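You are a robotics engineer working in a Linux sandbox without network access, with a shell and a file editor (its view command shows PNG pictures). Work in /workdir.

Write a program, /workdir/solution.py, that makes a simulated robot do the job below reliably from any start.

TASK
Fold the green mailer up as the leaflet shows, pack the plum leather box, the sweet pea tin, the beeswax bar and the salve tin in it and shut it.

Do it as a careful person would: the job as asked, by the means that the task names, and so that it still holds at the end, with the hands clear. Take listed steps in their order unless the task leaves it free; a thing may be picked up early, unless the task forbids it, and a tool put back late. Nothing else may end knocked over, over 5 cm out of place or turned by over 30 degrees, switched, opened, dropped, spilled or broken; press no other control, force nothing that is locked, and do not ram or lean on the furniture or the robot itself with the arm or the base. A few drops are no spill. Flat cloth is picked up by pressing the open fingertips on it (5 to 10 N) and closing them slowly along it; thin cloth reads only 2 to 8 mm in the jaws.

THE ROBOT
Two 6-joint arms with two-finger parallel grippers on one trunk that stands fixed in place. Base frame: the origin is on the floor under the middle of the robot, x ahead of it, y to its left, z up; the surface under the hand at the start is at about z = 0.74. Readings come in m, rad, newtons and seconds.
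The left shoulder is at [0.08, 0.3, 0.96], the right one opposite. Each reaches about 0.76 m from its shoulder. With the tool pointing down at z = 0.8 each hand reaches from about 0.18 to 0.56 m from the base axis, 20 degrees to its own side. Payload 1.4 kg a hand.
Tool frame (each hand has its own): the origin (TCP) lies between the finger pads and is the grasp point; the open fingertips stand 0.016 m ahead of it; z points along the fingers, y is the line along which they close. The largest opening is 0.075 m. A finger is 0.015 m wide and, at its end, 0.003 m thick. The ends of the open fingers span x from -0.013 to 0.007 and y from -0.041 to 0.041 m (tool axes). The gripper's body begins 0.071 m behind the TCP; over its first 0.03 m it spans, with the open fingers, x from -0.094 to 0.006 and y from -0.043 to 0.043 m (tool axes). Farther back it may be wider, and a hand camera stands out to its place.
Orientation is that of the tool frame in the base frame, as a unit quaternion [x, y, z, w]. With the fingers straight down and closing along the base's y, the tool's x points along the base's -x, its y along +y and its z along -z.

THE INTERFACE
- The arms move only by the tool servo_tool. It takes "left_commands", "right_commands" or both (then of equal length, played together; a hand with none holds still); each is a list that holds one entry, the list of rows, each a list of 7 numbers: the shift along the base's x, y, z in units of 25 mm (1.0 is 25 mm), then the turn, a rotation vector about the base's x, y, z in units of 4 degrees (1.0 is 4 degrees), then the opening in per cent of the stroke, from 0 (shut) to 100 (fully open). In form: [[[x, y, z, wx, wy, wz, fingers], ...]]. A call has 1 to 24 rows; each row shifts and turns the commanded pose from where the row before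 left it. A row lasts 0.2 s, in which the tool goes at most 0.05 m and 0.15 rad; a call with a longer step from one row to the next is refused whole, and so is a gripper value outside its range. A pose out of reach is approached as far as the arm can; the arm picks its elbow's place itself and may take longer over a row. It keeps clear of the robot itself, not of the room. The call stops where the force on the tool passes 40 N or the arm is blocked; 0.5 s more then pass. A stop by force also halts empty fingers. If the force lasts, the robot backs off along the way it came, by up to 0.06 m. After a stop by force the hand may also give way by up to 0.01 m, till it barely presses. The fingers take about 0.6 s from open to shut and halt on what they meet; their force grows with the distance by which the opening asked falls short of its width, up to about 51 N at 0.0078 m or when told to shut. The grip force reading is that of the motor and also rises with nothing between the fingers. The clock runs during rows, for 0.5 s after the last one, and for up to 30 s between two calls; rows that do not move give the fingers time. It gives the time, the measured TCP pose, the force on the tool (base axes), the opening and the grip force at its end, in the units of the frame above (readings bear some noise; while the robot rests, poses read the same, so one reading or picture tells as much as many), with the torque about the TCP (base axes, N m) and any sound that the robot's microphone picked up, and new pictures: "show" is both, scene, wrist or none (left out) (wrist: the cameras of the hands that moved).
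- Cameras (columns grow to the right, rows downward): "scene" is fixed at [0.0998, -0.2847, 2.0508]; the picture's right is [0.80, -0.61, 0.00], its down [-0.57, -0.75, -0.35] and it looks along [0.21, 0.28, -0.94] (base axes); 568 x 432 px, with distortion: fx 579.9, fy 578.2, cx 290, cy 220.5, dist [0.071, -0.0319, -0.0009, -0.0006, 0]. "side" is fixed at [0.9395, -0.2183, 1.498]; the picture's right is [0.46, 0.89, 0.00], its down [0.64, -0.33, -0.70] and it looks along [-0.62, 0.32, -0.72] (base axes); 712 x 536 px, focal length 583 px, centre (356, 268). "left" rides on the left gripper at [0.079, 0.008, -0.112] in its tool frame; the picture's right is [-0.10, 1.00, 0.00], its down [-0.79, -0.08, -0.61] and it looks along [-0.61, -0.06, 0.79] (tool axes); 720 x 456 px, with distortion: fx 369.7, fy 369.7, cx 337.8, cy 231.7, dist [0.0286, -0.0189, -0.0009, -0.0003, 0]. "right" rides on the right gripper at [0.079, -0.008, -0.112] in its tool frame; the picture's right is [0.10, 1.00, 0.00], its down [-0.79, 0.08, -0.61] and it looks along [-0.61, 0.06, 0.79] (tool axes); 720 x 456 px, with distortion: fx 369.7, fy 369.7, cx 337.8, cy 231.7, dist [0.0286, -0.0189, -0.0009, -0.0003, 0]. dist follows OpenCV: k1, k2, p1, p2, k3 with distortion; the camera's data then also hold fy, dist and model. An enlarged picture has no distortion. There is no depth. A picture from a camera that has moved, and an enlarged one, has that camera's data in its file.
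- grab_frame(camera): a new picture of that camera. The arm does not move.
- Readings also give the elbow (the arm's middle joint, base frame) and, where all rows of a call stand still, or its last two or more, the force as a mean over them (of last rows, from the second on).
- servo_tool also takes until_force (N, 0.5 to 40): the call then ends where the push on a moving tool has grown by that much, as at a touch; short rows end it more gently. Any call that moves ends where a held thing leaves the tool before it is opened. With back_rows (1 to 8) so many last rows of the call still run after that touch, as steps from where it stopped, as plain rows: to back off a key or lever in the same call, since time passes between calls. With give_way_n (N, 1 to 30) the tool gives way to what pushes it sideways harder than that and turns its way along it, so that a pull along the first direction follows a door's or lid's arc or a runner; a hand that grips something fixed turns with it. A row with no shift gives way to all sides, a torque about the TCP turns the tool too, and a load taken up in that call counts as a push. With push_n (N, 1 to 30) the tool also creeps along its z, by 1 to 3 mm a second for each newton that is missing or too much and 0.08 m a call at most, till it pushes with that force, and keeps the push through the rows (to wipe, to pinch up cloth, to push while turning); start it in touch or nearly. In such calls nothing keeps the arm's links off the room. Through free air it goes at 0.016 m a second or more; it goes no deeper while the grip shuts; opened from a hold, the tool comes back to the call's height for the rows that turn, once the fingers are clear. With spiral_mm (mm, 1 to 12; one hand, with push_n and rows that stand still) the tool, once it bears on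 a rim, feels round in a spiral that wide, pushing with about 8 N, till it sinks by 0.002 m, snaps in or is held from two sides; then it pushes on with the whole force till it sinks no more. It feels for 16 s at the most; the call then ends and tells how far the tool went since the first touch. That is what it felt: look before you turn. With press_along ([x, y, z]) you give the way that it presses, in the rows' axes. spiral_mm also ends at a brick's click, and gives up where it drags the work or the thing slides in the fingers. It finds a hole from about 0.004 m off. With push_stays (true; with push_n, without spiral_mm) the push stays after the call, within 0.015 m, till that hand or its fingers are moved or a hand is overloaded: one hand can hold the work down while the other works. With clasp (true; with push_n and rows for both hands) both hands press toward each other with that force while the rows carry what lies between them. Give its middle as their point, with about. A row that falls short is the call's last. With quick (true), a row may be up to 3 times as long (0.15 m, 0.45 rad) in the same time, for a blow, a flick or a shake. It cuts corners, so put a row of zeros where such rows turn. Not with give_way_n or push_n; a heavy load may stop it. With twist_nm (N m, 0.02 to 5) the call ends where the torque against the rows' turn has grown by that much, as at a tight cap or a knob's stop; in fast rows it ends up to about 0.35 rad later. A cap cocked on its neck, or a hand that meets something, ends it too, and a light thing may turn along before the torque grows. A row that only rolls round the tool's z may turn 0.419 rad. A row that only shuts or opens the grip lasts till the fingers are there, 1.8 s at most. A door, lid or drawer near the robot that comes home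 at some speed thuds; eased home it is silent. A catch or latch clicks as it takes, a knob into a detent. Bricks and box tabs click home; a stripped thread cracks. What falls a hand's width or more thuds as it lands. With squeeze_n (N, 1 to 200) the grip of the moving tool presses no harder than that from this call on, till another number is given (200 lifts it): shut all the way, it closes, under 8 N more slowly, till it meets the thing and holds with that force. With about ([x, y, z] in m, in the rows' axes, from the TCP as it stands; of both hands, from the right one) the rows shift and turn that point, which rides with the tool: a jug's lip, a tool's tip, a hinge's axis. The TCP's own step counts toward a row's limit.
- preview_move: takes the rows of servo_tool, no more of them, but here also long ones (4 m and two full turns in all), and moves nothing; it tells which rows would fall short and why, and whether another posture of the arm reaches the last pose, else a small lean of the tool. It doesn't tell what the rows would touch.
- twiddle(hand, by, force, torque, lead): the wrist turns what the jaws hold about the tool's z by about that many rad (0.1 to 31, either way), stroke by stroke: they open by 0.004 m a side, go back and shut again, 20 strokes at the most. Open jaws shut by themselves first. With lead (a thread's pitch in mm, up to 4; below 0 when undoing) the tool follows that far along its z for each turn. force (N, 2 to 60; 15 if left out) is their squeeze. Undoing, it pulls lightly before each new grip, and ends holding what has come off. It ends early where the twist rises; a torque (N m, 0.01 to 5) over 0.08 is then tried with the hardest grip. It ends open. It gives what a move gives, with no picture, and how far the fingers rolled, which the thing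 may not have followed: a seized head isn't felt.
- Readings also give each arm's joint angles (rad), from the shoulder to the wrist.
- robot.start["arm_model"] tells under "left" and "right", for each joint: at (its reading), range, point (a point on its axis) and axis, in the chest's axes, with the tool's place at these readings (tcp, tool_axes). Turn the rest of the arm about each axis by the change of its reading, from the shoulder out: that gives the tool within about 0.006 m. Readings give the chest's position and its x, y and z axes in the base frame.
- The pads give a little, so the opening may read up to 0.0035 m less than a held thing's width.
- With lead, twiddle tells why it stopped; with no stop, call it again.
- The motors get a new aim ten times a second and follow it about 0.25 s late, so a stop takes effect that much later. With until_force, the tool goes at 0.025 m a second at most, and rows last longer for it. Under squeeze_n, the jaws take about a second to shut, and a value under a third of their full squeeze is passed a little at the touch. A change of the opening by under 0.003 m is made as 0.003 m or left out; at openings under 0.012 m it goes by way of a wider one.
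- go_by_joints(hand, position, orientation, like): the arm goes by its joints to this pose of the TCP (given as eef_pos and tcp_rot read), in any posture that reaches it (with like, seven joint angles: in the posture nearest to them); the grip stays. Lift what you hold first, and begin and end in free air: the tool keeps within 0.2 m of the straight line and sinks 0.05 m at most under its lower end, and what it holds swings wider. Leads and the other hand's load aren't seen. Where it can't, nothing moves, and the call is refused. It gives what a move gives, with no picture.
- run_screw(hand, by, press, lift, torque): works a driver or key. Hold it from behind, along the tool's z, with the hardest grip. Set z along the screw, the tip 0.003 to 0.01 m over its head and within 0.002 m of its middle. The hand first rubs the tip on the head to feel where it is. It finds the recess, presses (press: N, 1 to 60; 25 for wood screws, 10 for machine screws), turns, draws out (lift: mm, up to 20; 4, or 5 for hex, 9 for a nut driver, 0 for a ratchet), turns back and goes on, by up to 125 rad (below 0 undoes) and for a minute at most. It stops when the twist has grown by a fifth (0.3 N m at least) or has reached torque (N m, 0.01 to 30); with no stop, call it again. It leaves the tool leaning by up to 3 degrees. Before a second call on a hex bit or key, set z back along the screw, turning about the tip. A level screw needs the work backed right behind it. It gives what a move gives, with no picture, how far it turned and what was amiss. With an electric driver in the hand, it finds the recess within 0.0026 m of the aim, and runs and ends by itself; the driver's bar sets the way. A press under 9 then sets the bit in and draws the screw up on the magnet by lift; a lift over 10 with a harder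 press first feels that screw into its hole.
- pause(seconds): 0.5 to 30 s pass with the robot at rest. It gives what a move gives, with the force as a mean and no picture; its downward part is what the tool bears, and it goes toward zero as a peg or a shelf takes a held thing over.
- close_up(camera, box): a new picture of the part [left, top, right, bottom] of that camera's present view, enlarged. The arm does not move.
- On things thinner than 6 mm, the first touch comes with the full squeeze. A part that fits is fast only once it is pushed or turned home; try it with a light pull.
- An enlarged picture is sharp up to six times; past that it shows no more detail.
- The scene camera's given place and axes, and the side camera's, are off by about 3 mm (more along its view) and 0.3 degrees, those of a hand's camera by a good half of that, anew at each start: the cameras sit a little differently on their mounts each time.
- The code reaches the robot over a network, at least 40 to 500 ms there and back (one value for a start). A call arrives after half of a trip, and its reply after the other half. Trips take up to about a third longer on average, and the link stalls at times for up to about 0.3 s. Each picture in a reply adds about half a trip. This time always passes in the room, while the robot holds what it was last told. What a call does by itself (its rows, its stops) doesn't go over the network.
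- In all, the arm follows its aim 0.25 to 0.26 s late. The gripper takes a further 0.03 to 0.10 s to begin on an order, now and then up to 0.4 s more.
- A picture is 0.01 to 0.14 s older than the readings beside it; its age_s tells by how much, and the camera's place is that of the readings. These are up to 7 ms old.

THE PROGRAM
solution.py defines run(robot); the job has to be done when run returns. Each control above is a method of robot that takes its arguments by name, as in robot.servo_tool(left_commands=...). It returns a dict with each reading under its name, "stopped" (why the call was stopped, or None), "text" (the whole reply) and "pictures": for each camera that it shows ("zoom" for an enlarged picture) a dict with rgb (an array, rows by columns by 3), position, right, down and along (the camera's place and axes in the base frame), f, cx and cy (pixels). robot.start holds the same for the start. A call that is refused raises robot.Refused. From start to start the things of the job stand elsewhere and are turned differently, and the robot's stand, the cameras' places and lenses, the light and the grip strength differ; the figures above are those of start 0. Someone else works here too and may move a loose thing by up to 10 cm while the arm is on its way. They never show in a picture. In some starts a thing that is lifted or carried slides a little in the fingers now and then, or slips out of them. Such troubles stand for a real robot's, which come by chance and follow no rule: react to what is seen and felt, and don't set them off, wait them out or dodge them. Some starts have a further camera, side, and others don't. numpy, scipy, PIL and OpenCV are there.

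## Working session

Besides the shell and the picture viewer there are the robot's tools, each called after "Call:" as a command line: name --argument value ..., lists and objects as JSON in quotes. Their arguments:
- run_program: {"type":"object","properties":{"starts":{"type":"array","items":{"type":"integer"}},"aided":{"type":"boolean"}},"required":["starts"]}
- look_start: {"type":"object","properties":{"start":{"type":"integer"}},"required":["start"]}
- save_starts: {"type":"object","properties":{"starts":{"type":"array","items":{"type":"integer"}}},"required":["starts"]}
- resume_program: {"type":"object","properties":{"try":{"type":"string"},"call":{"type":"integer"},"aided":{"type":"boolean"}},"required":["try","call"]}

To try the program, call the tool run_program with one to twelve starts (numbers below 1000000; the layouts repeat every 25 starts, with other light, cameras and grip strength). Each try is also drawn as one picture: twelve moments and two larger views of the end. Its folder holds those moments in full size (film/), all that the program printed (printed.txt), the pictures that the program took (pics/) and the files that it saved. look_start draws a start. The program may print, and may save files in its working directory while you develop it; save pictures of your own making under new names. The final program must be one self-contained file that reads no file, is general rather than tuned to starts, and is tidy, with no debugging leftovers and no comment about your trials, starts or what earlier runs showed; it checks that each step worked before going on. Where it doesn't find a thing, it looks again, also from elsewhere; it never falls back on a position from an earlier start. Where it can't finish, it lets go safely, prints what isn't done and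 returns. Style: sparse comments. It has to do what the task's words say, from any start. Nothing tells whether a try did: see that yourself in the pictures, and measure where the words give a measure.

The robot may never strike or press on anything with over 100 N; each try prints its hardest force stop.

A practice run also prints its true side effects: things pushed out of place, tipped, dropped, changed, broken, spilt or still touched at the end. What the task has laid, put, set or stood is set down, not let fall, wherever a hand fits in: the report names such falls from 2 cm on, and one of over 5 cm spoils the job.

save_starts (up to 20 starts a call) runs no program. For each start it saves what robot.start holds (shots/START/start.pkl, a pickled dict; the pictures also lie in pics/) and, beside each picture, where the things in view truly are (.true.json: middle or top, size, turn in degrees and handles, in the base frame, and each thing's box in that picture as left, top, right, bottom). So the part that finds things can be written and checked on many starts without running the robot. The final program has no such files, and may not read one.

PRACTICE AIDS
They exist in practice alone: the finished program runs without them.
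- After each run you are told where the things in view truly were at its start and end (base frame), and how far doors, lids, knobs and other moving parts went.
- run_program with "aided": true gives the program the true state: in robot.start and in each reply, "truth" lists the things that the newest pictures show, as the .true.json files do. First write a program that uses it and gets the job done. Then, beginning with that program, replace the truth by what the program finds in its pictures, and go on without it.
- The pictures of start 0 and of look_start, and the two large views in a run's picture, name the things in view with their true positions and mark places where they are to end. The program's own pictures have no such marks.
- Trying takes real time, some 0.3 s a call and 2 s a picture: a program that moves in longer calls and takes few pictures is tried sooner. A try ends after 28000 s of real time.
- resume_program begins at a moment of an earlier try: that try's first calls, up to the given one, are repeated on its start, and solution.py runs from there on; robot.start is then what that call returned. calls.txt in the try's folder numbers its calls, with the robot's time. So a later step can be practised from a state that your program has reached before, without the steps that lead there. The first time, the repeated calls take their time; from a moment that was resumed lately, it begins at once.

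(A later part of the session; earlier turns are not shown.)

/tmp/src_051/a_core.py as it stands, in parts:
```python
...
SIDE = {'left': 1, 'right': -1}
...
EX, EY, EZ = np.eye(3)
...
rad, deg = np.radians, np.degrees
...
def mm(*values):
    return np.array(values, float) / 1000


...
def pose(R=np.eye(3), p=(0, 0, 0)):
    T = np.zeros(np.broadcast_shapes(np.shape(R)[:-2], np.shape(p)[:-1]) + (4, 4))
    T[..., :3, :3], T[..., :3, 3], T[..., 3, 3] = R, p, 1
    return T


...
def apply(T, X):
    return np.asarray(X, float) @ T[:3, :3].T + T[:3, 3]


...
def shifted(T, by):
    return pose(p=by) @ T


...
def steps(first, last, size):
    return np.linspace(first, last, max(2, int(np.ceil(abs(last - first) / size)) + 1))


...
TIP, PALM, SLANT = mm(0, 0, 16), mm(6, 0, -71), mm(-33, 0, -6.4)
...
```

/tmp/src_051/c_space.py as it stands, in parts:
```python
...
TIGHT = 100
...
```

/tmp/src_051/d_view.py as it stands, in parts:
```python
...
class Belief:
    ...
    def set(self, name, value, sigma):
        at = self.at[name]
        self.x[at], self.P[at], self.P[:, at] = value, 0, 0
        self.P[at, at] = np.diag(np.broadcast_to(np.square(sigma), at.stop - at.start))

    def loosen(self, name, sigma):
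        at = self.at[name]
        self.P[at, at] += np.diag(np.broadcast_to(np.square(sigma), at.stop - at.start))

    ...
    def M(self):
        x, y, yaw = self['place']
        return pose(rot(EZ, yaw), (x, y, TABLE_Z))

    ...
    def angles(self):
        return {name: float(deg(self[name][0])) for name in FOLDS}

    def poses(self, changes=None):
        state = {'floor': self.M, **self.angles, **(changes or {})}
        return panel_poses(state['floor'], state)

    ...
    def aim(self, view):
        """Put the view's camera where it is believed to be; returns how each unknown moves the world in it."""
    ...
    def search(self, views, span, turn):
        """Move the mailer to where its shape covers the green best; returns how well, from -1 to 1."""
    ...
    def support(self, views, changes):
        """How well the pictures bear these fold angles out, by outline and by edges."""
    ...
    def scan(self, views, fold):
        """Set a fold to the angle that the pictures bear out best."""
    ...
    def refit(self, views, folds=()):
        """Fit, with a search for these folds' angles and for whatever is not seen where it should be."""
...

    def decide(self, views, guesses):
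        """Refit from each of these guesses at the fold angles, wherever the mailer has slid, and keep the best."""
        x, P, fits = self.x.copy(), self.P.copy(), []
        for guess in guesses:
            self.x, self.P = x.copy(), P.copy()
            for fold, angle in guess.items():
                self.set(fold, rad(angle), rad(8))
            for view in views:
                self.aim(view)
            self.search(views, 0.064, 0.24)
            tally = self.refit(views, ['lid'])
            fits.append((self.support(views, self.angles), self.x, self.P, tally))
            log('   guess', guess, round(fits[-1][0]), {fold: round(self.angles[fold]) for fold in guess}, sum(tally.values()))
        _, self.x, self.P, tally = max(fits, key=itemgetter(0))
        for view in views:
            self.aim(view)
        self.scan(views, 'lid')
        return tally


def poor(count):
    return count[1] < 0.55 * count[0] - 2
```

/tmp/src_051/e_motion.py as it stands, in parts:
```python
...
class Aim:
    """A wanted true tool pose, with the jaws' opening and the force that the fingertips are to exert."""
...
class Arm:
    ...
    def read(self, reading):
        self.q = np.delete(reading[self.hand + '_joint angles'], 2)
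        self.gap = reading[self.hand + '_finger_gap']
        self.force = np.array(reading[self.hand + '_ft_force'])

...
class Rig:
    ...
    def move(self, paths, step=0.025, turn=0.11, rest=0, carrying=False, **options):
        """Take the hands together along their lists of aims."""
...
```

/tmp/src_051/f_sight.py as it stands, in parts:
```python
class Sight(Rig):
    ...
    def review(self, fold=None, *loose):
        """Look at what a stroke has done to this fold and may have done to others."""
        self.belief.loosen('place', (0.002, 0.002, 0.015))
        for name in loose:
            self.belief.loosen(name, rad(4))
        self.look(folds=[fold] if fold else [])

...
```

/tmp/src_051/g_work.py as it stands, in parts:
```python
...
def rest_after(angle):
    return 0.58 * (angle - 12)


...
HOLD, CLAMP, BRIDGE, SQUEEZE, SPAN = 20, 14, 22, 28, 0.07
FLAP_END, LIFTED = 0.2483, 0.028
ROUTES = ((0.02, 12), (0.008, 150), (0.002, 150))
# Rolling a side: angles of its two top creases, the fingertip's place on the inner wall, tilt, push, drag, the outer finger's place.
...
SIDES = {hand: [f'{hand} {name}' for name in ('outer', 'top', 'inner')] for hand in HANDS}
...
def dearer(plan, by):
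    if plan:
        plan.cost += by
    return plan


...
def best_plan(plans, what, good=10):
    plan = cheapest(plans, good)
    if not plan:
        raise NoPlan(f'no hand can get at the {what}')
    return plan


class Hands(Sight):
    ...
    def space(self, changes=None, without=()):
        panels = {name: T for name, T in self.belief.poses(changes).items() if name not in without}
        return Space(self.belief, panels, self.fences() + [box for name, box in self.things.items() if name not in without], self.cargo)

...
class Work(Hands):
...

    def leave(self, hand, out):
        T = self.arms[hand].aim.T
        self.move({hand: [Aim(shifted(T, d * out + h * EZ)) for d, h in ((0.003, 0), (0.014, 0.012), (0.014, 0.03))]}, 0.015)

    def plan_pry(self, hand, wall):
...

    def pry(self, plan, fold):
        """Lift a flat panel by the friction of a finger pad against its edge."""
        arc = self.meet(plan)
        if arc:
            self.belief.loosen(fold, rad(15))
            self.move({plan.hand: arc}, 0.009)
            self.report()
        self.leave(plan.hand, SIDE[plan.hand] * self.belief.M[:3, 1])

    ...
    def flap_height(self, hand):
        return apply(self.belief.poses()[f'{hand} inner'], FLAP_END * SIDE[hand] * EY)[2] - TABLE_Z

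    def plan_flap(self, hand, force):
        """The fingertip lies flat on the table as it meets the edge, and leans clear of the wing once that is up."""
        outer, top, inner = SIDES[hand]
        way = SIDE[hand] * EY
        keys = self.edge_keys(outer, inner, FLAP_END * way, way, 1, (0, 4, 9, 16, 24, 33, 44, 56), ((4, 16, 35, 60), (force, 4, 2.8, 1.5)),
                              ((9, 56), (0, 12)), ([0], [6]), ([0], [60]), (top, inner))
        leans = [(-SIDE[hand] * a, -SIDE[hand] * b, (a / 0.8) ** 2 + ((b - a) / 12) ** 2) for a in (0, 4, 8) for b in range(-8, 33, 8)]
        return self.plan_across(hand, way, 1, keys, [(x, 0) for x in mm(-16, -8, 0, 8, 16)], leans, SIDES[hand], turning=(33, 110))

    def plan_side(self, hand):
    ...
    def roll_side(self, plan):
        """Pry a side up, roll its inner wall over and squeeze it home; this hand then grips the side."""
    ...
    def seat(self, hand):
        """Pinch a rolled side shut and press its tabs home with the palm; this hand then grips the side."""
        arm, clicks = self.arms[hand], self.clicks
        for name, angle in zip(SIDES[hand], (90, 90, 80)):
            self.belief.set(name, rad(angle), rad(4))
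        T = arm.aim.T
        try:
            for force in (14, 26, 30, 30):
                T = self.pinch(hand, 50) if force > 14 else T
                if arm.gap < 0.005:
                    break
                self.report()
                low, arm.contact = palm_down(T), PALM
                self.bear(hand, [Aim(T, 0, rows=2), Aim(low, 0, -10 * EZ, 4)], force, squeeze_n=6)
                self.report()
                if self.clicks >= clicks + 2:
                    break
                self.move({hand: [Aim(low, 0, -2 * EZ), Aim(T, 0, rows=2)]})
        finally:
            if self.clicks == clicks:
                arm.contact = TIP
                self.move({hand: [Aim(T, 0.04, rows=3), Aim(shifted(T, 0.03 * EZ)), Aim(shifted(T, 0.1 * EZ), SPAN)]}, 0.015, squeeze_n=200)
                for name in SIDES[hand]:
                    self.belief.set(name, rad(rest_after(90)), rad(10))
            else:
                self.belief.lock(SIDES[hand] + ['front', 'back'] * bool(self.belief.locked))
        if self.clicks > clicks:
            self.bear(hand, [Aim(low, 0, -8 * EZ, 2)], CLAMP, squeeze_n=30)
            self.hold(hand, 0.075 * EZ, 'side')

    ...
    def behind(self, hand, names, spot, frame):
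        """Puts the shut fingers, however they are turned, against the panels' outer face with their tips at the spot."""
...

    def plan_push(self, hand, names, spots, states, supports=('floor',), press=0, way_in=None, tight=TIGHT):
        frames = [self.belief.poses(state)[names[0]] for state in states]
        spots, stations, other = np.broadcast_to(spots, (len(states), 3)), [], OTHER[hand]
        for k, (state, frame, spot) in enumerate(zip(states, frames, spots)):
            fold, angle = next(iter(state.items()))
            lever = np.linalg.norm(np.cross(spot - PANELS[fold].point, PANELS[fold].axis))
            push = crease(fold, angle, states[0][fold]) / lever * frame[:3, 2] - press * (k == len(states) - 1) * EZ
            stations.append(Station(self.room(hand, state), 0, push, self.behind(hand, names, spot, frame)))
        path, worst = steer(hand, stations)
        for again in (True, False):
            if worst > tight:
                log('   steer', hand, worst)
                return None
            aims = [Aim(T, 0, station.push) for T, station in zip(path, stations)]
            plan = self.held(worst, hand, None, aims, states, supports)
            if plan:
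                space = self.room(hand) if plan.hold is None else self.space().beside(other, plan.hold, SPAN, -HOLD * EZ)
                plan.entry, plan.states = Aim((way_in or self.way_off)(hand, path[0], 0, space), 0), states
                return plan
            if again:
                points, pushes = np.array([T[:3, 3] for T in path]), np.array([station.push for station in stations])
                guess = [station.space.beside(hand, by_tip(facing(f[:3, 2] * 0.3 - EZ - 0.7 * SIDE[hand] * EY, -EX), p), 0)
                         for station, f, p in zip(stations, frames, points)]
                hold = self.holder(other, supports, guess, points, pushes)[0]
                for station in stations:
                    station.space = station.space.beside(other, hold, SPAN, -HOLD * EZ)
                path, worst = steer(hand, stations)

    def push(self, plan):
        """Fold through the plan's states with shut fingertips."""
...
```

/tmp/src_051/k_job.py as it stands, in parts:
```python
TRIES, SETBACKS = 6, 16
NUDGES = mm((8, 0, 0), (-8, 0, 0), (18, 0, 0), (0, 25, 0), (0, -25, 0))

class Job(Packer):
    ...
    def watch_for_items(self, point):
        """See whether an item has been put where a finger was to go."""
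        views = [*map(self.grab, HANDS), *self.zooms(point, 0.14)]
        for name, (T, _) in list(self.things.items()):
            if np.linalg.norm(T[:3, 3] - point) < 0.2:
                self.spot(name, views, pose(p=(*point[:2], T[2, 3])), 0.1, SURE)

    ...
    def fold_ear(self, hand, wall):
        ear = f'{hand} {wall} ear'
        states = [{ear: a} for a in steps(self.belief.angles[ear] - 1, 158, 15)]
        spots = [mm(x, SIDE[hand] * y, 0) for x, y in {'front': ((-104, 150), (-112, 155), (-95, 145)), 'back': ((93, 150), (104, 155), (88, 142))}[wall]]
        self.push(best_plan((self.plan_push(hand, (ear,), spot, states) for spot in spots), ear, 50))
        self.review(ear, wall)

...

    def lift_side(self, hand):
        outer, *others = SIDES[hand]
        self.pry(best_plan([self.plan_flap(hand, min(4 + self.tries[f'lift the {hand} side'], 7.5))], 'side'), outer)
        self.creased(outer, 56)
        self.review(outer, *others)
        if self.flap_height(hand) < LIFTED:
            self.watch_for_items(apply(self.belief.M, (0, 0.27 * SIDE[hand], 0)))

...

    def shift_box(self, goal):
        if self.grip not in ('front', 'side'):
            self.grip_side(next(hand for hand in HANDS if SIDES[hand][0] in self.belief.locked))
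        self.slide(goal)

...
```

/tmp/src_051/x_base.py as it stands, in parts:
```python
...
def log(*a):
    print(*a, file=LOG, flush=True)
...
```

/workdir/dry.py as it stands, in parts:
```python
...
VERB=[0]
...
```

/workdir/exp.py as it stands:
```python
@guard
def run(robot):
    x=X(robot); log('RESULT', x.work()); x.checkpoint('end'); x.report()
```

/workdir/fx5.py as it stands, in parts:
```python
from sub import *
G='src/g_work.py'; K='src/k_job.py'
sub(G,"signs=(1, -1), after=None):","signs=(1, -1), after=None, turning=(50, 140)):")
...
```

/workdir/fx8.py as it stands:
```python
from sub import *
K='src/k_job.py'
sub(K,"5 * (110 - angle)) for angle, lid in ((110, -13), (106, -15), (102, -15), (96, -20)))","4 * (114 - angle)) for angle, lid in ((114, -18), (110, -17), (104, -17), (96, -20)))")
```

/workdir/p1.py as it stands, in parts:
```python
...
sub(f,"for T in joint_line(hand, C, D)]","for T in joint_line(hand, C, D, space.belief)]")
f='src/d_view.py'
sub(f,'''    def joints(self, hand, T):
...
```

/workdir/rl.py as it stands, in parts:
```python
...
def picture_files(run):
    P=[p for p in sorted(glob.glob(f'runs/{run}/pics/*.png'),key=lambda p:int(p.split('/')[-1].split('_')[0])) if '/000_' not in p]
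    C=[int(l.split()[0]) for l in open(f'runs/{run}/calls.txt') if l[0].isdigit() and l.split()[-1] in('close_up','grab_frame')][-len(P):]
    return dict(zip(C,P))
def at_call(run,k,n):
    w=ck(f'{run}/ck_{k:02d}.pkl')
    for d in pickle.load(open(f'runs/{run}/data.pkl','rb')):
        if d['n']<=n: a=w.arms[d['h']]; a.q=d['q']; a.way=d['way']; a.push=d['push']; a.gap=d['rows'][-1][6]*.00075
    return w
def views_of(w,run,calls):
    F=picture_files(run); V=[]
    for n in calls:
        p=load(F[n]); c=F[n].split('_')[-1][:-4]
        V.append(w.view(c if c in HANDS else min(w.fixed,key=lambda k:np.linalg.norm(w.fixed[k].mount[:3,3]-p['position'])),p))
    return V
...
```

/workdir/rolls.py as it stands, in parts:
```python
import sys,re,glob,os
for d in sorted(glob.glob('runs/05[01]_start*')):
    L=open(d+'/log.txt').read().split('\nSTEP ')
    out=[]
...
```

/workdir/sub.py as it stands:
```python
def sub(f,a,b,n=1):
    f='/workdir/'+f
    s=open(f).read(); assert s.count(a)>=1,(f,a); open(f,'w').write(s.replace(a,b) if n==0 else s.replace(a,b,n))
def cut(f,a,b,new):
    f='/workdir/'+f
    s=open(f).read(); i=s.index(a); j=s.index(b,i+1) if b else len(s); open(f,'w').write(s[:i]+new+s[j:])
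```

```bash
cd /workdir; sed -n 60,250p src/c_space.py; cat u2.py; cat rl.py
```

```text
    return np.min([(box_distance(X[:, :-3], *box) - radii[:-3]).min(1) for box in STAND], 0)


def apart(left, right):
    (X, a), (Y, b) = left, right
    return (np.linalg.norm(X[:, :, None] - Y[:, None], axis=-1) - a[:, None] - b).min((1, 2))


def overlap(X, radii, others):
    flat, (centres, sizes) = X.reshape(-1, 3).astype(np.float32), (np.float32(part) for part in others)
    room = np.sqrt(np.abs((flat ** 2).sum(1) + (centres ** 2).sum(1)[:, None] - 2 * centres @ flat.T)) - sizes[:, None]
    return (radii - room.min(0).reshape(X.shape[:2])).max(1)


class Space:
    """What a hand keeps clear of: the table, panels, boxes, the robot's stand and the other arm.

    The arms keep apart both where they are and where their motors' aims lead, as the robot's own check asks."""

    def __init__(self, belief, panels, boxes, cargo, arm=None, lead=None):
        self.belief, self.panels, self.boxes, self.cargo, self.arm, self.lead = belief, panels, boxes, cargo, arm, lead

    def beside(self, hand, T, gap, push=(0, 0, 0)):
        q = self.belief.links(hand, T)
        lead = q - self.belief[hand + ' joints'] + give(hand, q, push)
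        arm, lead = ((X[0], radii) for X, radii in (body(hand, angles, gap, COARSE) for angles in (q, lead)))
        return Space(self.belief, self.panels, self.boxes, self.cargo, arm, lead)

    def room(self, X, reach):
        room = X[:, 2] - TABLE_Z
        for T, half in self.boxes:
            near = np.flatnonzero(X[:, 2] < T[2, 3] + np.abs(T[2, :3]) @ half + reach)
            room[near] = np.minimum(room[near], box_distance(X[near], T, half))
        for name, T in self.panels.items():
            off = np.abs(X @ T[:3, 2] - T[:3, 3] @ T[:3, 2] - CARD / 2) - CARD / 2
            near = np.flatnonzero(off < reach)
            flat = (X[near] - T[:3, 3]) @ T[:3, :2]
            beyond = PANELS[name].beyond(flat)
            room[near] = np.minimum(room[near], np.hypot(np.maximum(beyond, 0), np.maximum(off[near], 0)))
        return room

    def pierced(self, hand, T, gap):
        """For sequences of tool poses: at which of them a finger has passed through a panel."""
        centres, _, jaws = FINE[hand]
        X = (centres + np.outer(jaws * gap / 2, EY)) @ np.swapaxes(T[..., :3, :3], -1, -2) + T[..., None, :3, 3]
        hits = np.zeros(X.shape[:-1], bool)[..., 1:, :]
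        for name, frame in self.panels.items():
            local = apply(inv(frame), X) - CARD / 2 * EZ
            before, after = local[..., :-1, :, :], local[..., 1:, :, :]
            over = before[..., 2] * after[..., 2] < 0
            before, after = before[over], after[over]
            flat = (before + (after - before) * before[:, 2:] / (before - after)[:, 2:])[:, :2]
            hits[over] |= PANELS[name].beyond(flat) < 0.002
        return np.cumsum(hits.any(-1), -1) > 0

    def cost(self, hand, T, gap, extra=0.0, push=(0, 0, 0)):
        """Roughly the square, in mm, of how much room is missing at each tool pose; over TIGHT is too little."""
        q = self.belief.links(hand, T)
        lead = q - self.belief[hand + ' joints']
        cost = (np.maximum(0.115 - joint_room(lead), 0) * 110) ** 2
        live = np.flatnonzero(cost < 400)
        cost[cost >= 400] = 1e4
        if not len(live):
            return cost
        lead = lead[live] + give(hand, q[live], push)
        cost[live] += (np.maximum(0.04 - joint_room(lead), 0) * 100) ** 2
        lack = np.zeros(len(live))
        for angles, other in ((q[live], self.arm), (lead, self.lead)):
            X, radii = body(hand, angles, gap, COARSE)
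            lack = np.maximum(lack, STAND_MARGIN - stand_room(X, radii))
            if other:
                lack = np.maximum(lack, overlap(X, radii, other) + ARM_MARGIN + extra)
        cost[live] += (800 * lack) ** 2
        live = live[cost[live] < 400]
        X, radii = body(hand, q[live], gap, FINE)
        reach = np.tile(radii + MARGINS + extra, len(live))
        lack = 1000 * np.maximum(reach - self.room(apply(self.belief.trunk, X.reshape(-1, 3)), reach), 0).reshape(X.shape[:2])
        cost[live] += 0.7 * lack.max(1, initial=0) ** 2 + 0.15 * (lack ** 2).sum(1)
        if hand in self.cargo and len(live):
            X = self.cargo[hand] @ T[live, :3, :3].transpose(0, 2, 1) + T[live, None, :3, 3]
            room = self.room(X.reshape(-1, 3), 0.014 + extra).reshape(X.shape[:2]).min(1)
            cost[live] += (1000 * np.maximum(0.014 + extra - room, 0)) ** 2
        return cost


def orientations():
    k = np.arange(190) + 0.5
    tilt, bearing = np.arccos(1 - 1.1 * k / len(k)), k * np.pi * (3 - 5 ** 0.5)
    leans = Rot.from_rotvec(np.c_[np.cos(bearing), np.sin(bearing), 0 * k] * tilt[:, None]).as_matrix()
    return np.array([lean @ rot(EZ, roll) @ DOWN for lean in leans for roll in rad(np.arange(0, 360, 15))])


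ORIENTATIONS = orientations()
JITTER = Rot.from_rotvec(np.r_[[[0, 0, 0]], np.random.default_rng(0).normal(0, rad(4), (120, 3))]).as_matrix()


class Station:
    """A moment of a stroke: place(R) gives the tool poses for orientations R, and what each costs."""

    def __init__(self, space, gap=0.0, push=(0, 0, 0), place=None):
        self.place, self.space, self.gap, self.push = place, space, gap, push


def steer(hand, stations):
    """Tool poses through the stations that keep the most room and turn little, and the worst cost among them."""
    options, links = [ORIENTATIONS] * len(stations), stations[0].space.belief.links
    for _ in range(3):
        layers, total = [], None
        for station, R in zip(stations, options):
            T, wish = station.place(R)
            T, wish = T[wish < 200], wish[wish < 200]
            cost = station.space.cost(hand, T, station.gap, push=station.push)
            keep = np.flatnonzero(cost < 400)
            if not len(keep):
                return None, np.inf
            T, cost, own = T[keep], cost[keep], (cost + wish)[keep]
            came = None
            if layers:
                now, last = (np.float32(deg(links(hand, poses))) for poses in (T, layers[-1][0]))
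                turn = (now ** 2).sum(1)[:, None] + (last ** 2).sum(1) - 2 * now @ last.T
                through = total.astype(np.float32) + 0.02 * turn + 2 * np.maximum(turn - 26 ** 2, 0)
                came = through.argmin(1)
                own = own + through[np.arange(len(came)), came]
            layers.append((T, cost, came))
            total = own
        k, path, worst = total.argmin(), [], 0
        for T, cost, came in layers[::-1]:
            path.insert(0, T[k])
            worst = max(worst, cost[k])
            k = None if came is None else came[k]
        options = [JITTER @ T[:3, :3] for T in path]
    if np.abs(np.diff(links(hand, np.array(path)), axis=0)).max() > rad(32):
        worst = max(worst, 2 * TIGHT)
    return path, worst


def choose(hand, strokes, stations, wish):
    """The best of several whole strokes (stroke, station, 4, 4), and its worst cost."""
    worst, total = np.zeros(len(strokes)), np.array(wish, float)
    for k, station in enumerate(stations):
        live = np.flatnonzero(worst < 400)
        cost = station.space.cost(hand, strokes[live, k], station.gap, push=station.push)
        worst[live] = np.maximum(worst[live], cost)
        total[live] += cost / len(stations)
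    best = np.argmin(total + worst)
    return best, worst[best]


def joint_line(hand, A, B, belief, step=0.02):
    a, b = np.clip(belief.joints(hand, np.array([A, B])), Q_MIN, Q_MAX)
    shift, turn = distance(A, B)
    n = int(np.ceil(max(shift, 0.22 * turn, 0.2 * np.abs(a - b).max(), step) / step))
    return belief.tool(hand, a + np.arange(1, n + 1)[:, None] / n * (b - a))


def route(hand, A, B, gaps, space, extra, tries):
    """A way between two tool poses that is clear for both openings of the jaws, as a list of poses, or None."""
    random = np.random.default_rng(1)
    cramped = {gap: 10 + 1.3 * space.cost(hand, np.array([A, B]), gap, extra) for gap in gaps}

    def clear(T):
        fade = np.clip(1.3 - np.linalg.norm(T[:, None, :3, 3] - [A[:3, 3], B[:3, 3]], axis=2) / 0.03, 0, 1)
        return all(np.all(space.cost(hand, T, gap, extra) < np.maximum((fade * ends).max(1), 20)) for gap, ends in cramped.items())

    def leg(C, D):
        line = np.concatenate([[C], joint_line(hand, C, D, space.belief, 0.008)])
        return clear(line[::5]) and not any(space.pierced(hand, line, gap).any() for gap in gaps) and clear(line)

    def exits(T):
        ways = (EZ, -T[:3, 2], unit(EZ / 2 - T[:3, 2]), unit(EZ + SIDE[hand] * EY), SIDE[hand] * EY, unit(EZ - EX))
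        places = [shifted(T, length * way) for length in (0.04, 0.08, 0.13) for way in ways]
        return [T] + [C for C in places if clear(C[None]) and leg(T, C)]

    if leg(A, B):
        return list(joint_line(hand, A, B, space.belief))
    starts, ends = exits(A), exits(B)
    ways = [(C, D) for C in starts for D in ends]
    ways.sort(key=lambda way: sum(distance(*pair)[0] for pair in zip((A, *way), (*way, B))))
    ways = ways[1:40]
    for k in range(tries):
        C, D = starts[random.integers(len(starts))], ends[random.integers(len(ends))]
        via = between(C, D, random.uniform(0.2, 0.8))
        spread = 0.03 + 0.0008 * k
        via = pose(rot(random.normal(0, 4 * spread, 3), 1) @ via[:3, :3],
                   via[:3, 3] + spread * (random.normal(0, 1, 3) + EZ + SIDE[hand] * EY / 2))
        if clear(via[None]):
            ways.append((C, via, D))
    for way in ways:
        if all(leg(C, D) for C, D in zip(way, way[1:])):
            return [T for C, D in zip((A, *way), (*way, B)) if C is not D for T in joint_line(hand, C, D, space.belief)]
    return None
from shutset import *
S=pickle.load(open('shutset.pkl','rb'))
G=[dict(lid=88,tuck=92),dict(lid=48,tuck=69),dict(lid=16,tuck=66)]
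VERB[0]=int(os.environ.get('V',0))
for i in eval(sys.argv[1]):
    w=build(*S[i]); b=w.belief; b.lock(['front','back']); V=views_of(w,w.run,w.calls); t0=time.process_time()
    t=b.decide(V,G); a=b.angles
    print(i,w.tag,((b['place']-w.goalplace)*(1e3,1e3,57.3)).round().tolist(),[f"{w.ang[k]:.0f}({a[LONG[k]]:.0f})" for k in('lid','tuck','Lwing','Rwing')],sum(t.values()),f'{time.process_time()-t0:.0f}s',flush=True)
from dry import *
def picture_files(run):
    P=[p for p in sorted(glob.glob(f'runs/{run}/pics/*.png'),key=lambda p:int(p.split('/')[-1].split('_')[0])) if '/000_' not in p]
    C=[int(l.split()[0]) for l in open(f'runs/{run}/calls.txt') if l[0].isdigit() and l.split()[-1] in('close_up','grab_frame')][-len(P):]
    return dict(zip(C,P))
def at_call(run,k,n):
    w=ck(f'{run}/ck_{k:02d}.pkl')
    for d in pickle.load(open(f'runs/{run}/data.pkl','rb')):
        if d['n']<=n: a=w.arms[d['h']]; a.q=d['q']; a.way=d['way']; a.push=d['push']; a.gap=d['rows'][-1][6]*.00075
    return w
def views_of(w,run,calls):
    F=picture_files(run); V=[]
    for n in calls:
        p=load(F[n]); c=F[n].split('_')[-1][:-4]
        V.append(w.view(c if c in HANDS else min(w.fixed,key=lambda k:np.linalg.norm(w.fixed[k].mount[:3,3]-p['position'])),p))
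    return V
def angs(w): return ' '.join(f'{SHORT(k)}:{v:.0f}' for k,v in w.belief.angles.items() if abs(v)>1.5)
```

```bash
cd /workdir; cp -r src /tmp/src_051b; python3 - <<'EOF'
from sub import *
cut('src/d_view.py','    def decide(self, views, guesses):','def poor(count):','''    def decide(self, views, guesses):
        """Refit from each of these guesses at the fold angles, and keep the best; the lid may have drawn the box along."""
        x, P, fits, first = self.x.copy(), self.P.copy(), [], next(iter(guesses[0]))
        for guess in guesses:
            self.x, self.P = x.copy(), P.copy()
            for fold, angle in guess.items():
                self.set(fold, rad(angle), rad(min(1 + angle / 2, 8)))
            for view in views:
                self.aim(view)
            if first == 'lid':
                self.search(views, 0.064, 0.24)
            tally = self.refit(views, [first])
            fits.append((self.support(views, self.angles), self.x, self.P, tally))
            log('   guess', list(guess.values()), round(fits[-1][0]), [round(self.angles[fold]) for fold in guess], sum(tally.values()))
        _, self.x, self.P, tally = max(fits, key=itemgetter(0))
        for view in views:
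            self.aim(view)
        if first == 'lid':
            self.scan(views, first)
        return tally


''')
EOF
./mk.sh exp.py; cat > u4.py <<'EOF'
from rl import *
import re
VERB[0]=int(os.environ.get('V',0))
cases=[]
for d in sorted(glob.glob('runs/05[01]_start*')):
    L=open(d+'/log.txt').read().split('\nSTEP ')
    for i,b in enumerate(L[:-1]):
        m=re.match(r'(\d+) (lift|fold) the (\w+) side (\d)',b)
        if not m: continue
        look=[l for l in b.split('\n') if 'LOOK' in l]; H=m[3][0].upper()
        if m[2]=='fold' and re.search(H+r'inner:(9\d|8[5-9])',look[-1]+' '): continue
        n=re.search(r'LOOK \[.*?\] (\d+)',look[-1]) if look else None
        nxt=[l for l in L[i+1].split('\n') if 'LOOK' in l]
        if not n or not nxt: continue
        ang=lambda l:' '.join((re.search(H+k+r':(\S+)',l) or [0,'0'])[1] for k in('outer','top','inner'))
        cases.append((d[5:],int(m[1])+1,m[2],m[3],int(n[1]),ang(nxt[0]),L[i+1][3:22]))
G={'lift':[(0,0,0),(2,24,0),(15,21,0)],'fold':[(2,30,0),(25,32,2),(44,45,4),(44,45,42),(4,66,2)]}
for c in cases[int(sys.argv[1])::2]:
    run,k,kind,hand,n,tr,nx=c
    try:
        w=at_call(run,k,n); F=picture_files(run); calls=[j for j in range(n-3,n+1) if j in F]
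        V=views_of(w,run,calls); b=w.belief; t0=time.process_time(); b.loosen('place',(.002,.002,.015))
        t=b.decide(V,[dict(zip(SIDES[hand],g)) for g in G[kind]]); a=b.angles
        print(run[-3:],kind,hand,len(V),'| log',tr,'| new',[round(a[f]) for f in SIDES[hand]],'h',round(w.flap_height(hand)*1000),sum(t.values()),f'{time.process_time()-t0:.0f}s',nx,flush=True)
    except Exception as e: print(run,kind,hand,'ERR',repr(e)[:80])
EOF
export OMP_NUM_THREADS=1; (python3 u4.py 0 > o1 2>&1 & python3 u4.py 1 > o2 2>&1; wait); sort o1 o2
```

```text
200 lift left 4 | log 38?(13) 24(16) -0(8) | new [12, 25, 0] h 57 [861. 738.] 7s fold the left side 
200 lift right 4 | log 16 20(11) 0(8) | new [15, 22, 0] h 61 [550. 488.] 6s fold the right side
201 lift left 4 | log 43?(15) 19(13) 2(8) | new [14, 22, 0] h 59 [752. 664.] 6s fold the left side 
201 lift right 4 | log 44?(16) 20(12) 0(8) | new [15, 21, 0] h 61 [785. 679.] 5s fold the right side
204 fold left 4 | log 11(8) 66(38) 1(36) | new [9, 67, 2] h 82 [669. 567.] 17s lift the left side 
204 fold left 4 | log 5? 90(48) 1(47) | new [17, 46, 41] h 91 [586. 442.] 18s lift the left side 
204 fold left 4 | log 6(8) 90(47) 1(46) | new [5, 90, 2] h 79 [575. 445.] 17s lift the left side 
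204 lift left 4 | log 11 23(7) -0(5) | new [10, 23, 0] h 52 [755. 648.] 4s lift the left side 
204 lift left 4 | log 11?(15) 66(38) 1(32) | new [6, 70, 2] h 79 [610. 455.] 14s fold the left side 
204 lift left 4 | log 12 91(51) 1(46) | new [-17, 89, 18] h 53 [599. 428.] 8s fold the left side 
204 lift left 4 | log 55?(57) 24(12) 1(11) | new [56, 25, 0] h 129 [786. 418.] 21s fold the left side 
205 lift left 4 | log 1 19(12) -2(7) | new [0, 20, 0] h 24 [788. 691.] 9s lift the left side 
205 lift left 4 | log 48?(18) 21(15) 1(8) | new [19, 22, 0] h 70 [746. 487.] 18s fold the left side 
205 lift right 4 | log 0 17(8) -2(6) | new [-1, 17, 0] h 20 [836. 707.] 5s lift the right side
205 lift right 4 | log 0 2 -1 | new [-3, 6, 0] h 1 [834. 699.] 3s lift the right side
205 lift right 4 | log 32?(10) 28(12) 0(13) | new [12, 19, 0] h 51 [808. 588.] 5s fold the right side
208 lift left 4 | log 41?(14) 23(13) -0(9) | new [13, 24, 0] h 58 [780. 689.] 6s fold the left side 
208 lift right 4 | log 42?(14) 20(12) 0(8) | new [13, 20, 0] h 56 [611. 550.] 3s fold the right side
210 lift left 4 | log 0?(12) 23(13) 0(9) | new [11, 24, 0] h 55 [770. 641.] 8s fold the left side 
210 lift right 4 | log 0 -0(2) 0 | new [-3, 9, 0] h 4 [550. 464.] 3s lift the right side
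210 lift right 4 | log 0 -0(3) 0(-2) | new [-2, 5, 0] h 1 [546. 459.] 3s lift the right side
210 lift right 4 | log 0 -0(4) -0(-3) | new [-1, 5, 0] h 3 [551. 468.] 4s lift the right side
210 lift right 4 | log 41?(14) 20(16) 0(4) | new [13, 22, 0] h 56 [578. 484.] 6s fold the right side
211 lift left 4 | log 0?(12) 22(14) -0(8) | new [11, 23, 0] h 54 [831. 724.] 4s fold the left side 
211 lift right 4 | log 39?(12) 22(5) 0(4) | new [12, 24, 0] h 56 [679. 603.] 3s fold the right side
213 lift left 4 | log 38?(12) 24(17) -0(6) | new [12, 21, 2] h 56 [778. 668.] 5s fold the left side 
213 lift right 4 | log 0 0(4) 0(-3) | new [0, 1, 0] h 1 [640. 559.] 3s lift the right side
213 lift right 4 | log 45?(18) 24(18) 1(4) | new [20, 19, 0] h 69 [630. 416.] 12s fold the right side
213 lift right 4 | log 9 23(16) -0(6) | new [9, 23, 0] h 49 [642. 563.] 12s lift the right side
215 lift left 4 | log 49?(19) 15(10) 0(6) | new [18, 18, 0] h 63 [813. 657.] 11s fold the left side 
215 lift right 4 | log 35?(23) 25(1) 0 | new [11, 25, 0] h 56 [547. 451.] 14s fold the right side
217 lift left 4 | log 10 23(12) -0(10) | new [10, 24, 0] h 51 [565. 447.] 14s lift the left side 
217 lift left 4 | log 52?(20) 24(17) 1(10) | new [20, 26, 0] h 76 [560. 443.] 13s fold the left side 
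217 lift right 4 | log 44?(16) 20(12) 0(8) | new [15, 21, 0] h 61 [783. 599.] 13s fold the right side
220 lift left 4 | log 49?(19) 15(10) 0(6) | new [18, 16, 0] h 63 [702. 600.] 4s fold the left side 
220 lift right 4 | log 43?(16) 19(12) 0(8) | new [15, 21, 0] h 59 [646. 554.] 13s fold the right side
223 lift left 4 | log 10 24(13) -0(11) | new [10, 25, 0] h 54 [700. 616.] 4s lift the left side 
223 lift left 4 | log 52?(21) 25(16) 1(10) | new [21, 23, 0] h 76 [696. 595.] 13s fold the left side 
223 lift right 4 | log 38?(12) 24(14) -0(9) | new [12, 23, 0] h 55 [766. 634.] 7s fold the right side
302 lift left 4 | log 46?(17) 19(12) 2(8) | new [16, 22, 0] h 62 [612. 535.] 14s fold the left side 
302 lift right 4 | log 0?(13) 22(3) 0(2) | new [13, 22, 0] h 57 [625. 522.] 6s fold the right side
303 lift left 4 | log 36?(11) 22(13) 0(8) | new [10, 23, 0] h 51 [724. 612.] 12s fold the left side 
303 lift right 4 | log 41?(14) 20(13) 0(7) | new [14, 20, 0] h 56 [825. 664.] 8s fold the right side
306 lift left 4 | log 37?(11) 21(13) -0(8) | new [10, 22, 0] h 50 [558. 467.] 13s fold the left side 
306 lift right 4 | log 1?(11) 22(13) -0(8) | new [11, 22, 0] h 51 [772. 643.] 5s fold the right side
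307 lift left 4 | log 0 -0(2) 0 | new [-1, 3, 0] h 1 [794. 695.] 6s lift the left side 
307 lift left 4 | log 40?(13) 21(14) 0(6) | new [12, 22, 0] h 55 [785. 679.] 8s fold the left side 
307 lift right 4 | log 32?(10) 27(14) -0(12) | new [9, 26, 0] h 52 [675. 595.] 11s fold the right side
309 fold right 4 | log 11(22) 92(45) 2(43) | new [21, 46, 42] h 94 [453. 331.] 15s fold the right side
309 fold right 4 | log 2?(5) 30(-8) -1(35) | new [3, 30, 0] h 42 [396. 356.] 8s fold the right side
309 fold right 4 | log 3(17) 117(53) 62(44) | new [20, 45, 42] h 93 [482. 350.] 16s fold the right side
309 fold right 4 | log 6 95(98) 29(25) | new [16, 58, 60] h 75 [470. 334.] 11s fold the right side
309 fold right 4 | log 6(21) 94(44) 1(44) | new [20, 46, 42] h 93 [468. 334.] 17s fold the right side
309 lift left 4 | log 44?(14) 43?(13) 14?(5) | new [14, 18, 0] h 54 [748. 578.] 10s take a new hold 1 p
309 lift right 4 | log 1?(2) 22(12) -1(8) | new [1, 22, 0] h 30 [543. 491.] 4s fold the right side
314 lift left 4 | log 0?(13) 20(12) 0(8) | new [12, 21, 0] h 54 [777. 699.] 4s fold the left side 
314 lift right 4 | log 40?(13) 24(15) 1(10) | new [12, 26, 0] h 59 [620. 549.] 12s fold the right side
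316 lift left 4 | log 54?(22) 11(7) 1(4) | new [21, 12, 0] h 64 [752. 650.] 6s fold the left side 
316 lift right 4 | log 1?(11) 24(15) -0(9) | new [12, 17, 6] h 54 [710. 634.] 5s fold the right side
318 lift left 4 | log 42?(14) 22(14) 0(8) | new [14, 23, 0] h 59 [674. 583.] 5s fold the left side 
318 lift right 4 | log 1 0 0 | new [0, 4, 0] h 3 [808. 663.] 4s lift the right side
318 lift right 4 | log 1?(13) 21(15) 0(6) | new [13, 22, 0] h 55 [814. 685.] 6s fold the right side
319 lift left 4 | log 43?(15) 20(13) 0(7) | new [15, 21, 0] h 60 [704. 637.] 6s fold the left side 
319 lift right 4 | log 1?(13) 25(15) 0(9) | new [14, 17, 6] h 59 [678. 604.] 7s fold the right side
321 fold right 4 | log 15(17) 89(47) 2(47) | new [16, 50, 42] h 89 [456. 372.] 33s fold the right side
321 fold right 4 | log 2(-23) 25(36) -2(38) | new [1, 24, 1] h 34 [424. 376.] 14s lift the right side
321 fold right 4 | log 2?(-15) 35(27) -1(45) | new [3, 33, 2] h 47 [437. 381.] 18s fold the right side
321 fold right 4 | log 2?(-8) 26(12) -1(31) | new [3, 23, 1] h 38 [415. 363.] 16s fold the right side
321 fold right 4 | log 8(9) 92(49) 1(46) | new [23, 49, 35] h 97 [497. 372.] 34s fold the right side
321 lift left 4 | log 38?(11) 22(13) -0(8) | new [11, 22, 0] h 52 [798. 679.] 8s fold the left side 
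321 lift right 4 | log -0?(3) 32(18) -1(11) | new [2, 29, 0] h 41 [603. 542.] 11s fold the right side
321 lift right 4 | log 0 21(10) -2(8) | new [0, 20, 0] h 25 [592. 537.] 4s lift the right side
321 lift right 4 | log 2? 25(10) -2(14) | new [2, 24, 0] h 34 [482. 421.] 7s fold the right side
324 fold right 4 | log 4(6) 90(46) 1(47) | new [6, 86, 4] h 80 [614. 461.] 12s fold the right side
324 fold right 4 | log 4(6) 90(47) 1(46) | new [5, 86, 3] h 80 [594. 463.] 18s fold the right side
324 fold right 4 | log 4(7) 90(46) 1(43) | new [6, 84, 6] h 80 [613. 437.] 19s fold the right side
324 fold right 4 | log 5?(-4) 40(10) -0(43) | new [5, 39, 2] h 57 [603. 466.] 8s fold the right side
324 fold right 4 | log 8(10) 90(47) 2(47) | new [10, 87, 3] h 84 [618. 463.] 10s fold the right side
324 lift right 4 | log 0?(11) 27(5) -1(7) | new [4, 25, 0] h 40 [681. 545.] 7s fold the right side
```

```bash
cd /workdir; python3 - <<'EOF'
from sub import *
f='src/g_work.py'
sub(f,"FLAP_END, LIFTED = 0.2483, 0.028\n","FLAP_END = 0.2483\n")
sub(f,"""    def leave(self, hand, out):
        T = self.arms[hand].aim.T
        self.move({hand: [Aim(shifted(T, d * out + h * EZ)) for d, h in ((0.003, 0), (0.014, 0.012), (0.014, 0.03))]}, 0.015)
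""","""    def leave(self, hand, out, more=0.0):
        T = self.arms[hand].aim.T
        self.move({hand: [Aim(shifted(T, d * out + h * EZ)) for d, h in ((0.003, 0), (0.014, 0.012), (0.014 + more, 0.03 + more))]}, 0.015)
""")
sub(f,"    def pry(self, plan, fold):","    def pry(self, plan, fold, more=0.0):")
sub(f,"        self.leave(plan.hand, SIDE[plan.hand] * self.belief.M[:3, 1])","        self.leave(plan.hand, SIDE[plan.hand] * self.belief.M[:3, 1], more)")
sub(f,"    def plan_flap(self, hand, force):","    def plan_flap(self, hand, angles, force, depth, tilt):")
sub(f,"""way, 1, (0, 4, 9, 16, 24, 33, 44, 56), ((4, 16, 35, 60), (force, 4, 2.8, 1.5)),
                              ((9, 56), (0, 12)), ([0], [6]), ([0], [60]), (top, inner))""","""way, 1, angles, force, depth, tilt, ([0], [60]), (top, inner))""")
sub(f,"""                arm.contact = TIP
                self.move({hand: [Aim(T, 0.04, rows=3), Aim(shifted(T, 0.03 * EZ)), Aim(shifted(T, 0.1 * EZ), SPAN)]}, 0.015, squeeze_n=200)
                for name in SIDES[hand]:
                    self.belief.set(name, rad(rest_after(90)), rad(10))
""","""                arm.contact = TIP
                self.move({hand: [Aim(T, 0.04, rows=3), Aim(shifted(T, 0.03 * EZ)), Aim(shifted(T, 0.1 * EZ), SPAN)]}, 0.015, squeeze_n=200)
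                for name in SIDES[hand]:
                    self.belief.set(name, rad(rest_after(90)), rad(15))
""")
sub(f,"way_in=None, tight=TIGHT):","way_in=None, tight=TIGHT, boxes=()):")
sub(f,"""self.behind(hand, names, spot, frame)))
""","""self.behind(hand, names, spot, frame)))
            stations[-1].space.boxes += boxes
""")
f='src/k_job.py'
cut(f,"    def lift_side(self, hand):","    def shift_box(self, goal):",'''    def see_side(self, hand, guesses):
        self.belief.loosen('place', (0.003, 0.003, 0.015))
        self.look(guesses=[dict(zip(SIDES[hand], guess)) for guess in guesses])

    def lift_side(self, hand):
        """Pry a flat side up; where little more than its inner wall has risen, a slanted finger reaches in under that."""
        outer, tries = SIDES[hand][0], self.tries[f'lift the {hand} side']
        if self.flap_height(hand) < 0.018:
            for fold in SIDES[hand]:
                self.belief.set(fold, 0, rad(2))
            plans = [self.plan_flap(hand, (0, 4, 9, 16, 24, 33, 44, 56)[:self.cut(hand)], ((4, 16, 35, 60), (min(4 + tries, 7.5), 4, 2.8, 1.5)),
                                    ((9, 56), (0, 12)), self.tilt(hand))]
        else:
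            plans = (dearer(self.plan_flap(hand, steps(self.belief.angles[outer], 62, 8), ((0, 16, 35, 66), (2, 3.2, 2.8, 1.5)),
                                           ([0], [18]), ((30, 66), (tilt, 0.6 * tilt))), 3 * (40 - tilt)) for tilt in (40, 30, 20))
        self.pry(best_plan(plans, 'side', 30), outer, 0.02)
        self.see_side(hand, LIFTS)
        if self.flap_height(hand) < 0.018:
            self.watch_for_items(apply(self.belief.M, (0, 0.27 * SIDE[hand], 0)))

    def fold_side(self, hand):
        self.roll_side(best_plan([self.plan_side(hand)], 'side'))
        if self.holding == hand:
            self.review(None, 'front', 'back')
        else:
            self.see_side(hand, ROLLS)

''')
sub(f,"NUDGES = mm(","""# The angles at which a side's three creases may come to rest after a lift, and after a roll that has not clicked.
LIFTS = ((0, 0, 0), (2, 24, 0), (16, 22, 0))
ROLLS = ((2, 30, 0), (22, 34, 2), (44, 45, 4), (44, 45, 42), (6, 66, 2))
NUDGES = mm(""")
sub(f,"        if self.flap_height(hand) < LIFTED:\n            return self.clearing","        if angles[f'{hand} outer'] < 11 - 1.5 * self.tries[f'lift the {hand} side'] or self.flap_height(hand) < 0.03:\n            return self.clearing")
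sub(f,"""        self.push(best_plan((self.plan_push(hand, (ear,), spot, states) for spot in spots), ear, 50))
""","""        # The push draws the back wall upright, and its wing forward.
        swept = [(self.belief.poses({'back': min(self.belief.angles['back'] + rise, 94)})[f'{hand} wing'] @ pose(p=mm(200, SIDE[hand] * 125, 0)), mm(60, 30, 2))
                 for rise in (9, 18) if wall == 'back']
        plans = (dearer(self.plan_push(hand, (ear,), spot, states, boxes=boxes), 60 * (boxes is not swept))
                 for boxes in (swept, ())[:1 + bool(swept)] for spot in spots)
        self.push(best_plan(plans, ear, 50))
""")
EOF
cat src/x_base.py; grep -n "wing" src/b_model.py; cat exp.py; cat mkfinal.py; cat mk.sh
```

```text
import pickle, os, time, traceback
np.set_printoptions(suppress=True, precision=3, linewidth=200)
LOG = open('log.txt', 'w')
def log(*a):
    print(*a, file=LOG, flush=True)
SHORT = lambda k: k.replace('left ', 'L').replace('right ', 'R').replace(' wall', '').replace('wall ', '').replace('lid wing', 'wing').replace('front ear', 'fe').replace('back ear', 'be').replace('lid tuck', 'tuck').replace(' flap', '')
LONG = {SHORT(n): n for n in FOLDS}
ITEM_NAMES = ('plum leather box', 'sweet pea tin', 'beeswax bar', 'salve tin')
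def tool(down, across):
    z = unit(down); x = unit(np.asarray(across, float) - z * (z @ across))
    return np.c_[x, np.cross(z, x), z]
class _P(pickle.Pickler):
    def persistent_id(s, o):
        if isinstance(o, type) and globals().get(o.__name__) is o: return o.__name__
class _U(pickle.Unpickler):
    def persistent_load(s, n): return globals()[n]
class X(Job):
    cheat = False; fresh = (); limit = 1100
    def __init__(s, robot):
        s.n = 0; s.fing = {}; s.ang = {}; s.data = []; s.t = 0; s.trueM = None; s.true = {}; s.seen = set()
        super().__init__(robot)
        s.note(robot.start); log('wall clock', time.strftime('%X'))
    def note(s, r):
        for t in r.get('truth') or []:
            s.true[t['name']] = t
            if 'now' in t and t['name'].startswith('green'): s.ang[SHORT(t['name'][13:])] = t['now']; s.seen.add(SHORT(t['name'][13:]))
            if t['name'] == 'green mailer': s.trueM = pose(rot(EZ, rad(t['yaw'] + 90)), t['centre'][:2] + [.74]); s.tilt = t['tilt']; s.truez = t['centre'][2]
    def true_things(s):
        for n in ITEM_NAMES:
            if n in s.true: t = s.true[n]; s.things[n] = pose(rot(EZ, rad(t['yaw'])), t['centre']), np.array(t['size']) / 2
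    def show_truth(s, tag, belief=True):
        if s.trueM is None:
            log('  ', tag, s.n, f'{s.t:.0f}s', s.belief['place'], ' '.join(f'{SHORT(k)}:{v:.0f}' for k, v in s.belief.angles.items() if abs(v) > .6)); return
        b = s.belief.angles
        log('  ', tag, s.n, f'{s.t:.0f}s', 'dM', (apply(inv(s.M), s.trueM[:3, 3])[:2] * 1000).round(1).tolist(), round(deg(rotvec(s.trueM[:3, :3] @ s.M[:3, :3].T))[2], 1), f'tilt{s.tilt}' if s.tilt else '',
            ' '.join(f"{k}:{v:.0f}{'' if k in s.seen else '?'}" + (f'({b[LONG[k]]:.0f})' if k in LONG and abs(b[LONG[k]] - v) > 1.5 else '') for k, v in sorted(s.ang.items()) if abs(v) > .6 or k in LONG and abs(b[LONG[k]]) > 1.5))
        s.fresh, s.seen = s.seen, set()
    def adopt(s):
        s.belief.set('place', (*s.trueM[:2, 3], heading(s.trueM)), [1e-3, 1e-3, .01])
        for k, v in s.ang.items():
            if k in LONG and (k in s.fresh or not s.cheat): s.belief.set(LONG[k], rad(v), .01)
    def look(s, *a, **k):
        views, count = super().look(*a, **k)
        s.show_truth('LOOK ' + str(count.astype(int).tolist()))
        return views, count
    def item_error(s, name, T):
        t = s.true.get(name)
        if not t: return (T[:2, 3] * 1000).round().tolist()
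        return ((T[:3, 3] - t['centre']) * 1000).round().astype(int).tolist() + [round((deg(heading(T)) - t['yaw'] + 90) % 180 - 90)]
    def announce(s, what):
        s.k = getattr(s, 'k', 0) + 1
        log('STEP', s.k, what, s.tries[what], 'place', s.belief['place'] * (1, 1, 57.3), s.holding, s.grip)
        s.tries[what] -= 1; s.checkpoint(f'{s.k:02d}'); s.tries[what] += 1
        if s.t > s.limit: raise SystemExit
    def trouble(s, failure):
        log('TROUBLE', repr(failure), traceback.format_exc()[-500:] if not isinstance(failure, Failure) else '')
    def recover(s, failure):
        try: super().recover(failure)
        except Exception as e: log('TROUBLE in recover', traceback.format_exc()[-500:]); raise
    def report(s):
        if s.trueM is None: return
        s.zoom('side' if 'side' in s.fixed else 'scene', s.outline()); s.show_truth('MID')
        for h, a in s.arms.items():
            if np.abs(a.aim.push).max() > .5 and a.aim.push[2] > -10:
                d = solve_joints(h, a.sent) - a.q
                fr = FRICTION + FRICTION_RISE * np.abs(loads(h, a.q, a.push)); tau = STIFFNESS * (d - a.way * fr); J = np.array([give(h, a.q, e) * STIFFNESS for e in np.eye(3)]); w = 1 / (STIFFNESS * fr)
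                F = np.linalg.lstsq(J.T * w[:, None], tau * w, rcond=None)[0]
                log('      force', h, (F @ s.M[:3, :3]).round(1), 'ff', (a.aim.push @ s.M[:3, :3]).round(1))
    M = property(lambda s: s.belief.M)
    def checkpoint(s, name):
        d = dict(s.__dict__); d.pop('robot'); d['data'] = []
        _P(open(f'ck_{name}.pkl', 'wb')).dump(d); log('CHECKPOINT', name, s.n, f't={s.t}', time.strftime('%X'), f'cpu {time.process_time():.0f}')
    @classmethod
    def restore(c, robot, f):
        s = c.__new__(c); s.__dict__.update(_U(open('/workdir/runs/' + f, 'rb')).load()); s.robot = robot; s.n0 = s.n
        for k, v in dict(cargo={}, clicks=0, home=s.M, bounds=mm(280, 280, 440)).items(): s.__dict__.setdefault(k, v)
        s.belief.__dict__.setdefault('locked', set())
        return s
    def rewind(s, run, n):
        s.n = n; s.note(s.robot.start)
        for h, a in s.arms.items():
            a.read(s.robot.start)
            D = [d for d in pickle.load(open(f'/workdir/runs/{run}/data.pkl', 'rb')) if d['h'] == h and d['n'] <= n]
            if D:
                d = D[-1]; a.restart(d['rows'][-1][6] * STROKE / 100); a.way, a.push = d['way'], d['push']; a.path = a.links
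                a.aim = Aim(a.T, a.aim.gap, a.push); a.sent = joint_frames(h, d['cmd'])[0]
    def call(s, control, **k):
        before = {h: a.q.copy() for h, a in s.arms.items()}
        s.n += 1
        r = super().call(control, **k); s.t = r.get('time', s.t); s.note(r)
        if control == 'servo_tool':
            extra = [l[:150] for l in r['text'].split('\n') if not l.startswith(('time', 'left_', 'right_', 'chest', 'left joints', 'right joints', 'truth', 'stopped')) and l]
            log(s.n, f'{s.t:.0f}s', *[f"{h[0]} {s.tip(h).round().astype(int).tolist()} e{((a.T[:3,3]-a.aim.T[:3,3])@s.M[:3,:3]*1000).round(0).astype(int).tolist()} F{a.force.round().astype(int).tolist()} g{a.gap*1000:.0f}" for h, a in s.arms.items() if h + '_commands' in k], (r['stopped'] or '')[:90], extra or '')
            for h, a in s.arms.items():
                if h + '_commands' in k:
                    s.data.append(dict(n=s.n, h=h, q=a.q, before=before[h], cmd=solve_joints(h, a.sent), wanted=a.wanted, way=a.way, push=a.aim.push, rows=k[h + '_commands'][0], F=a.force))
            pickle.dump(s.data, open('data.pkl', 'wb'))
        return r
    def tip(s, h):
        return (apply(inv(s.M) @ s.arms[h].T, (0, s.fing.get(h, 0) * s.arms[h].gap / 2, .016)) * 1000).round(1)
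    def at(s, p, R, f=0, gap=.075, push=(0, 0, 0)):
        a = Aim(s.M @ pose(R, np.array(p) / 1000 - R @ np.array([0, f * gap / 2, .016])), gap, s.M[:3, :3] @ push); a.f = f
        return a
    def go(s, left=None, right=None, settle=False, **k):
        P = {h: v if isinstance(v, list) else [v] for h, v in (('left', left), ('right', right)) if v is not None}
        for h, v in P.items():
            for a in v:
                s.fing[h] = getattr(a, 'f', 0)
                if joint_room(solve_joints(h, a.T)) < .02: log('   TIGHT', h, solve_joints(h, a.T))
        r = s.move(P, **k)
        if settle: s.settle(P)
        return r
def guard(f):
    def run(robot):
        try: f(robot)
        except (Exception, SystemExit):
            log(traceback.format_exc()[-900:])
        log('END', time.strftime('%X'), f'cpu {time.process_time():.0f}')
    return run
57:                ('wing', 'lid', 96, [(137, 96), (139, 106.5), (143, 115), (151, 126), (162.3, 136.3),
@guard
def run(robot):
    x=X(robot); log('RESULT', x.work()); x.checkpoint('end'); x.report()
import glob,re,ast,py_compile
text='"""Folds the green mailer, packs the four items in it and shuts it."""\n'+''.join(open(f).read() for f in sorted(glob.glob('/workdir/src/[a-w]_*.py')))+open('/workdir/src/z_run.txt').read()
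text=''.join(l for l in text.splitlines(True) if not re.match(r'\s*(log\(|self\.report\(\)|self\.announce\(|self\.trouble\()',l))
open('/workdir/solution.py','w').write(text); py_compile.compile('/workdir/solution.py',doraise=True)
tree=ast.parse(text); import collections,builtins
words=collections.Counter(re.findall(r'[A-Za-z_]\w*',text))
print('used once:',[w for n in ast.walk(tree) for w in ([n.name] if isinstance(n,(ast.FunctionDef,ast.ClassDef)) else [n.id] if isinstance(n,ast.Name) and not hasattr(builtins,n.id) else [n.asname or n.name] if isinstance(n,ast.alias) else []) if words[w]==1])
print(len(text.splitlines()),'lines')
#!/bin/bash
cd /workdir; cat src/[a-w]_*.py src/x_base.py $@ > solution.py; python3 -m py_compile solution.py
```

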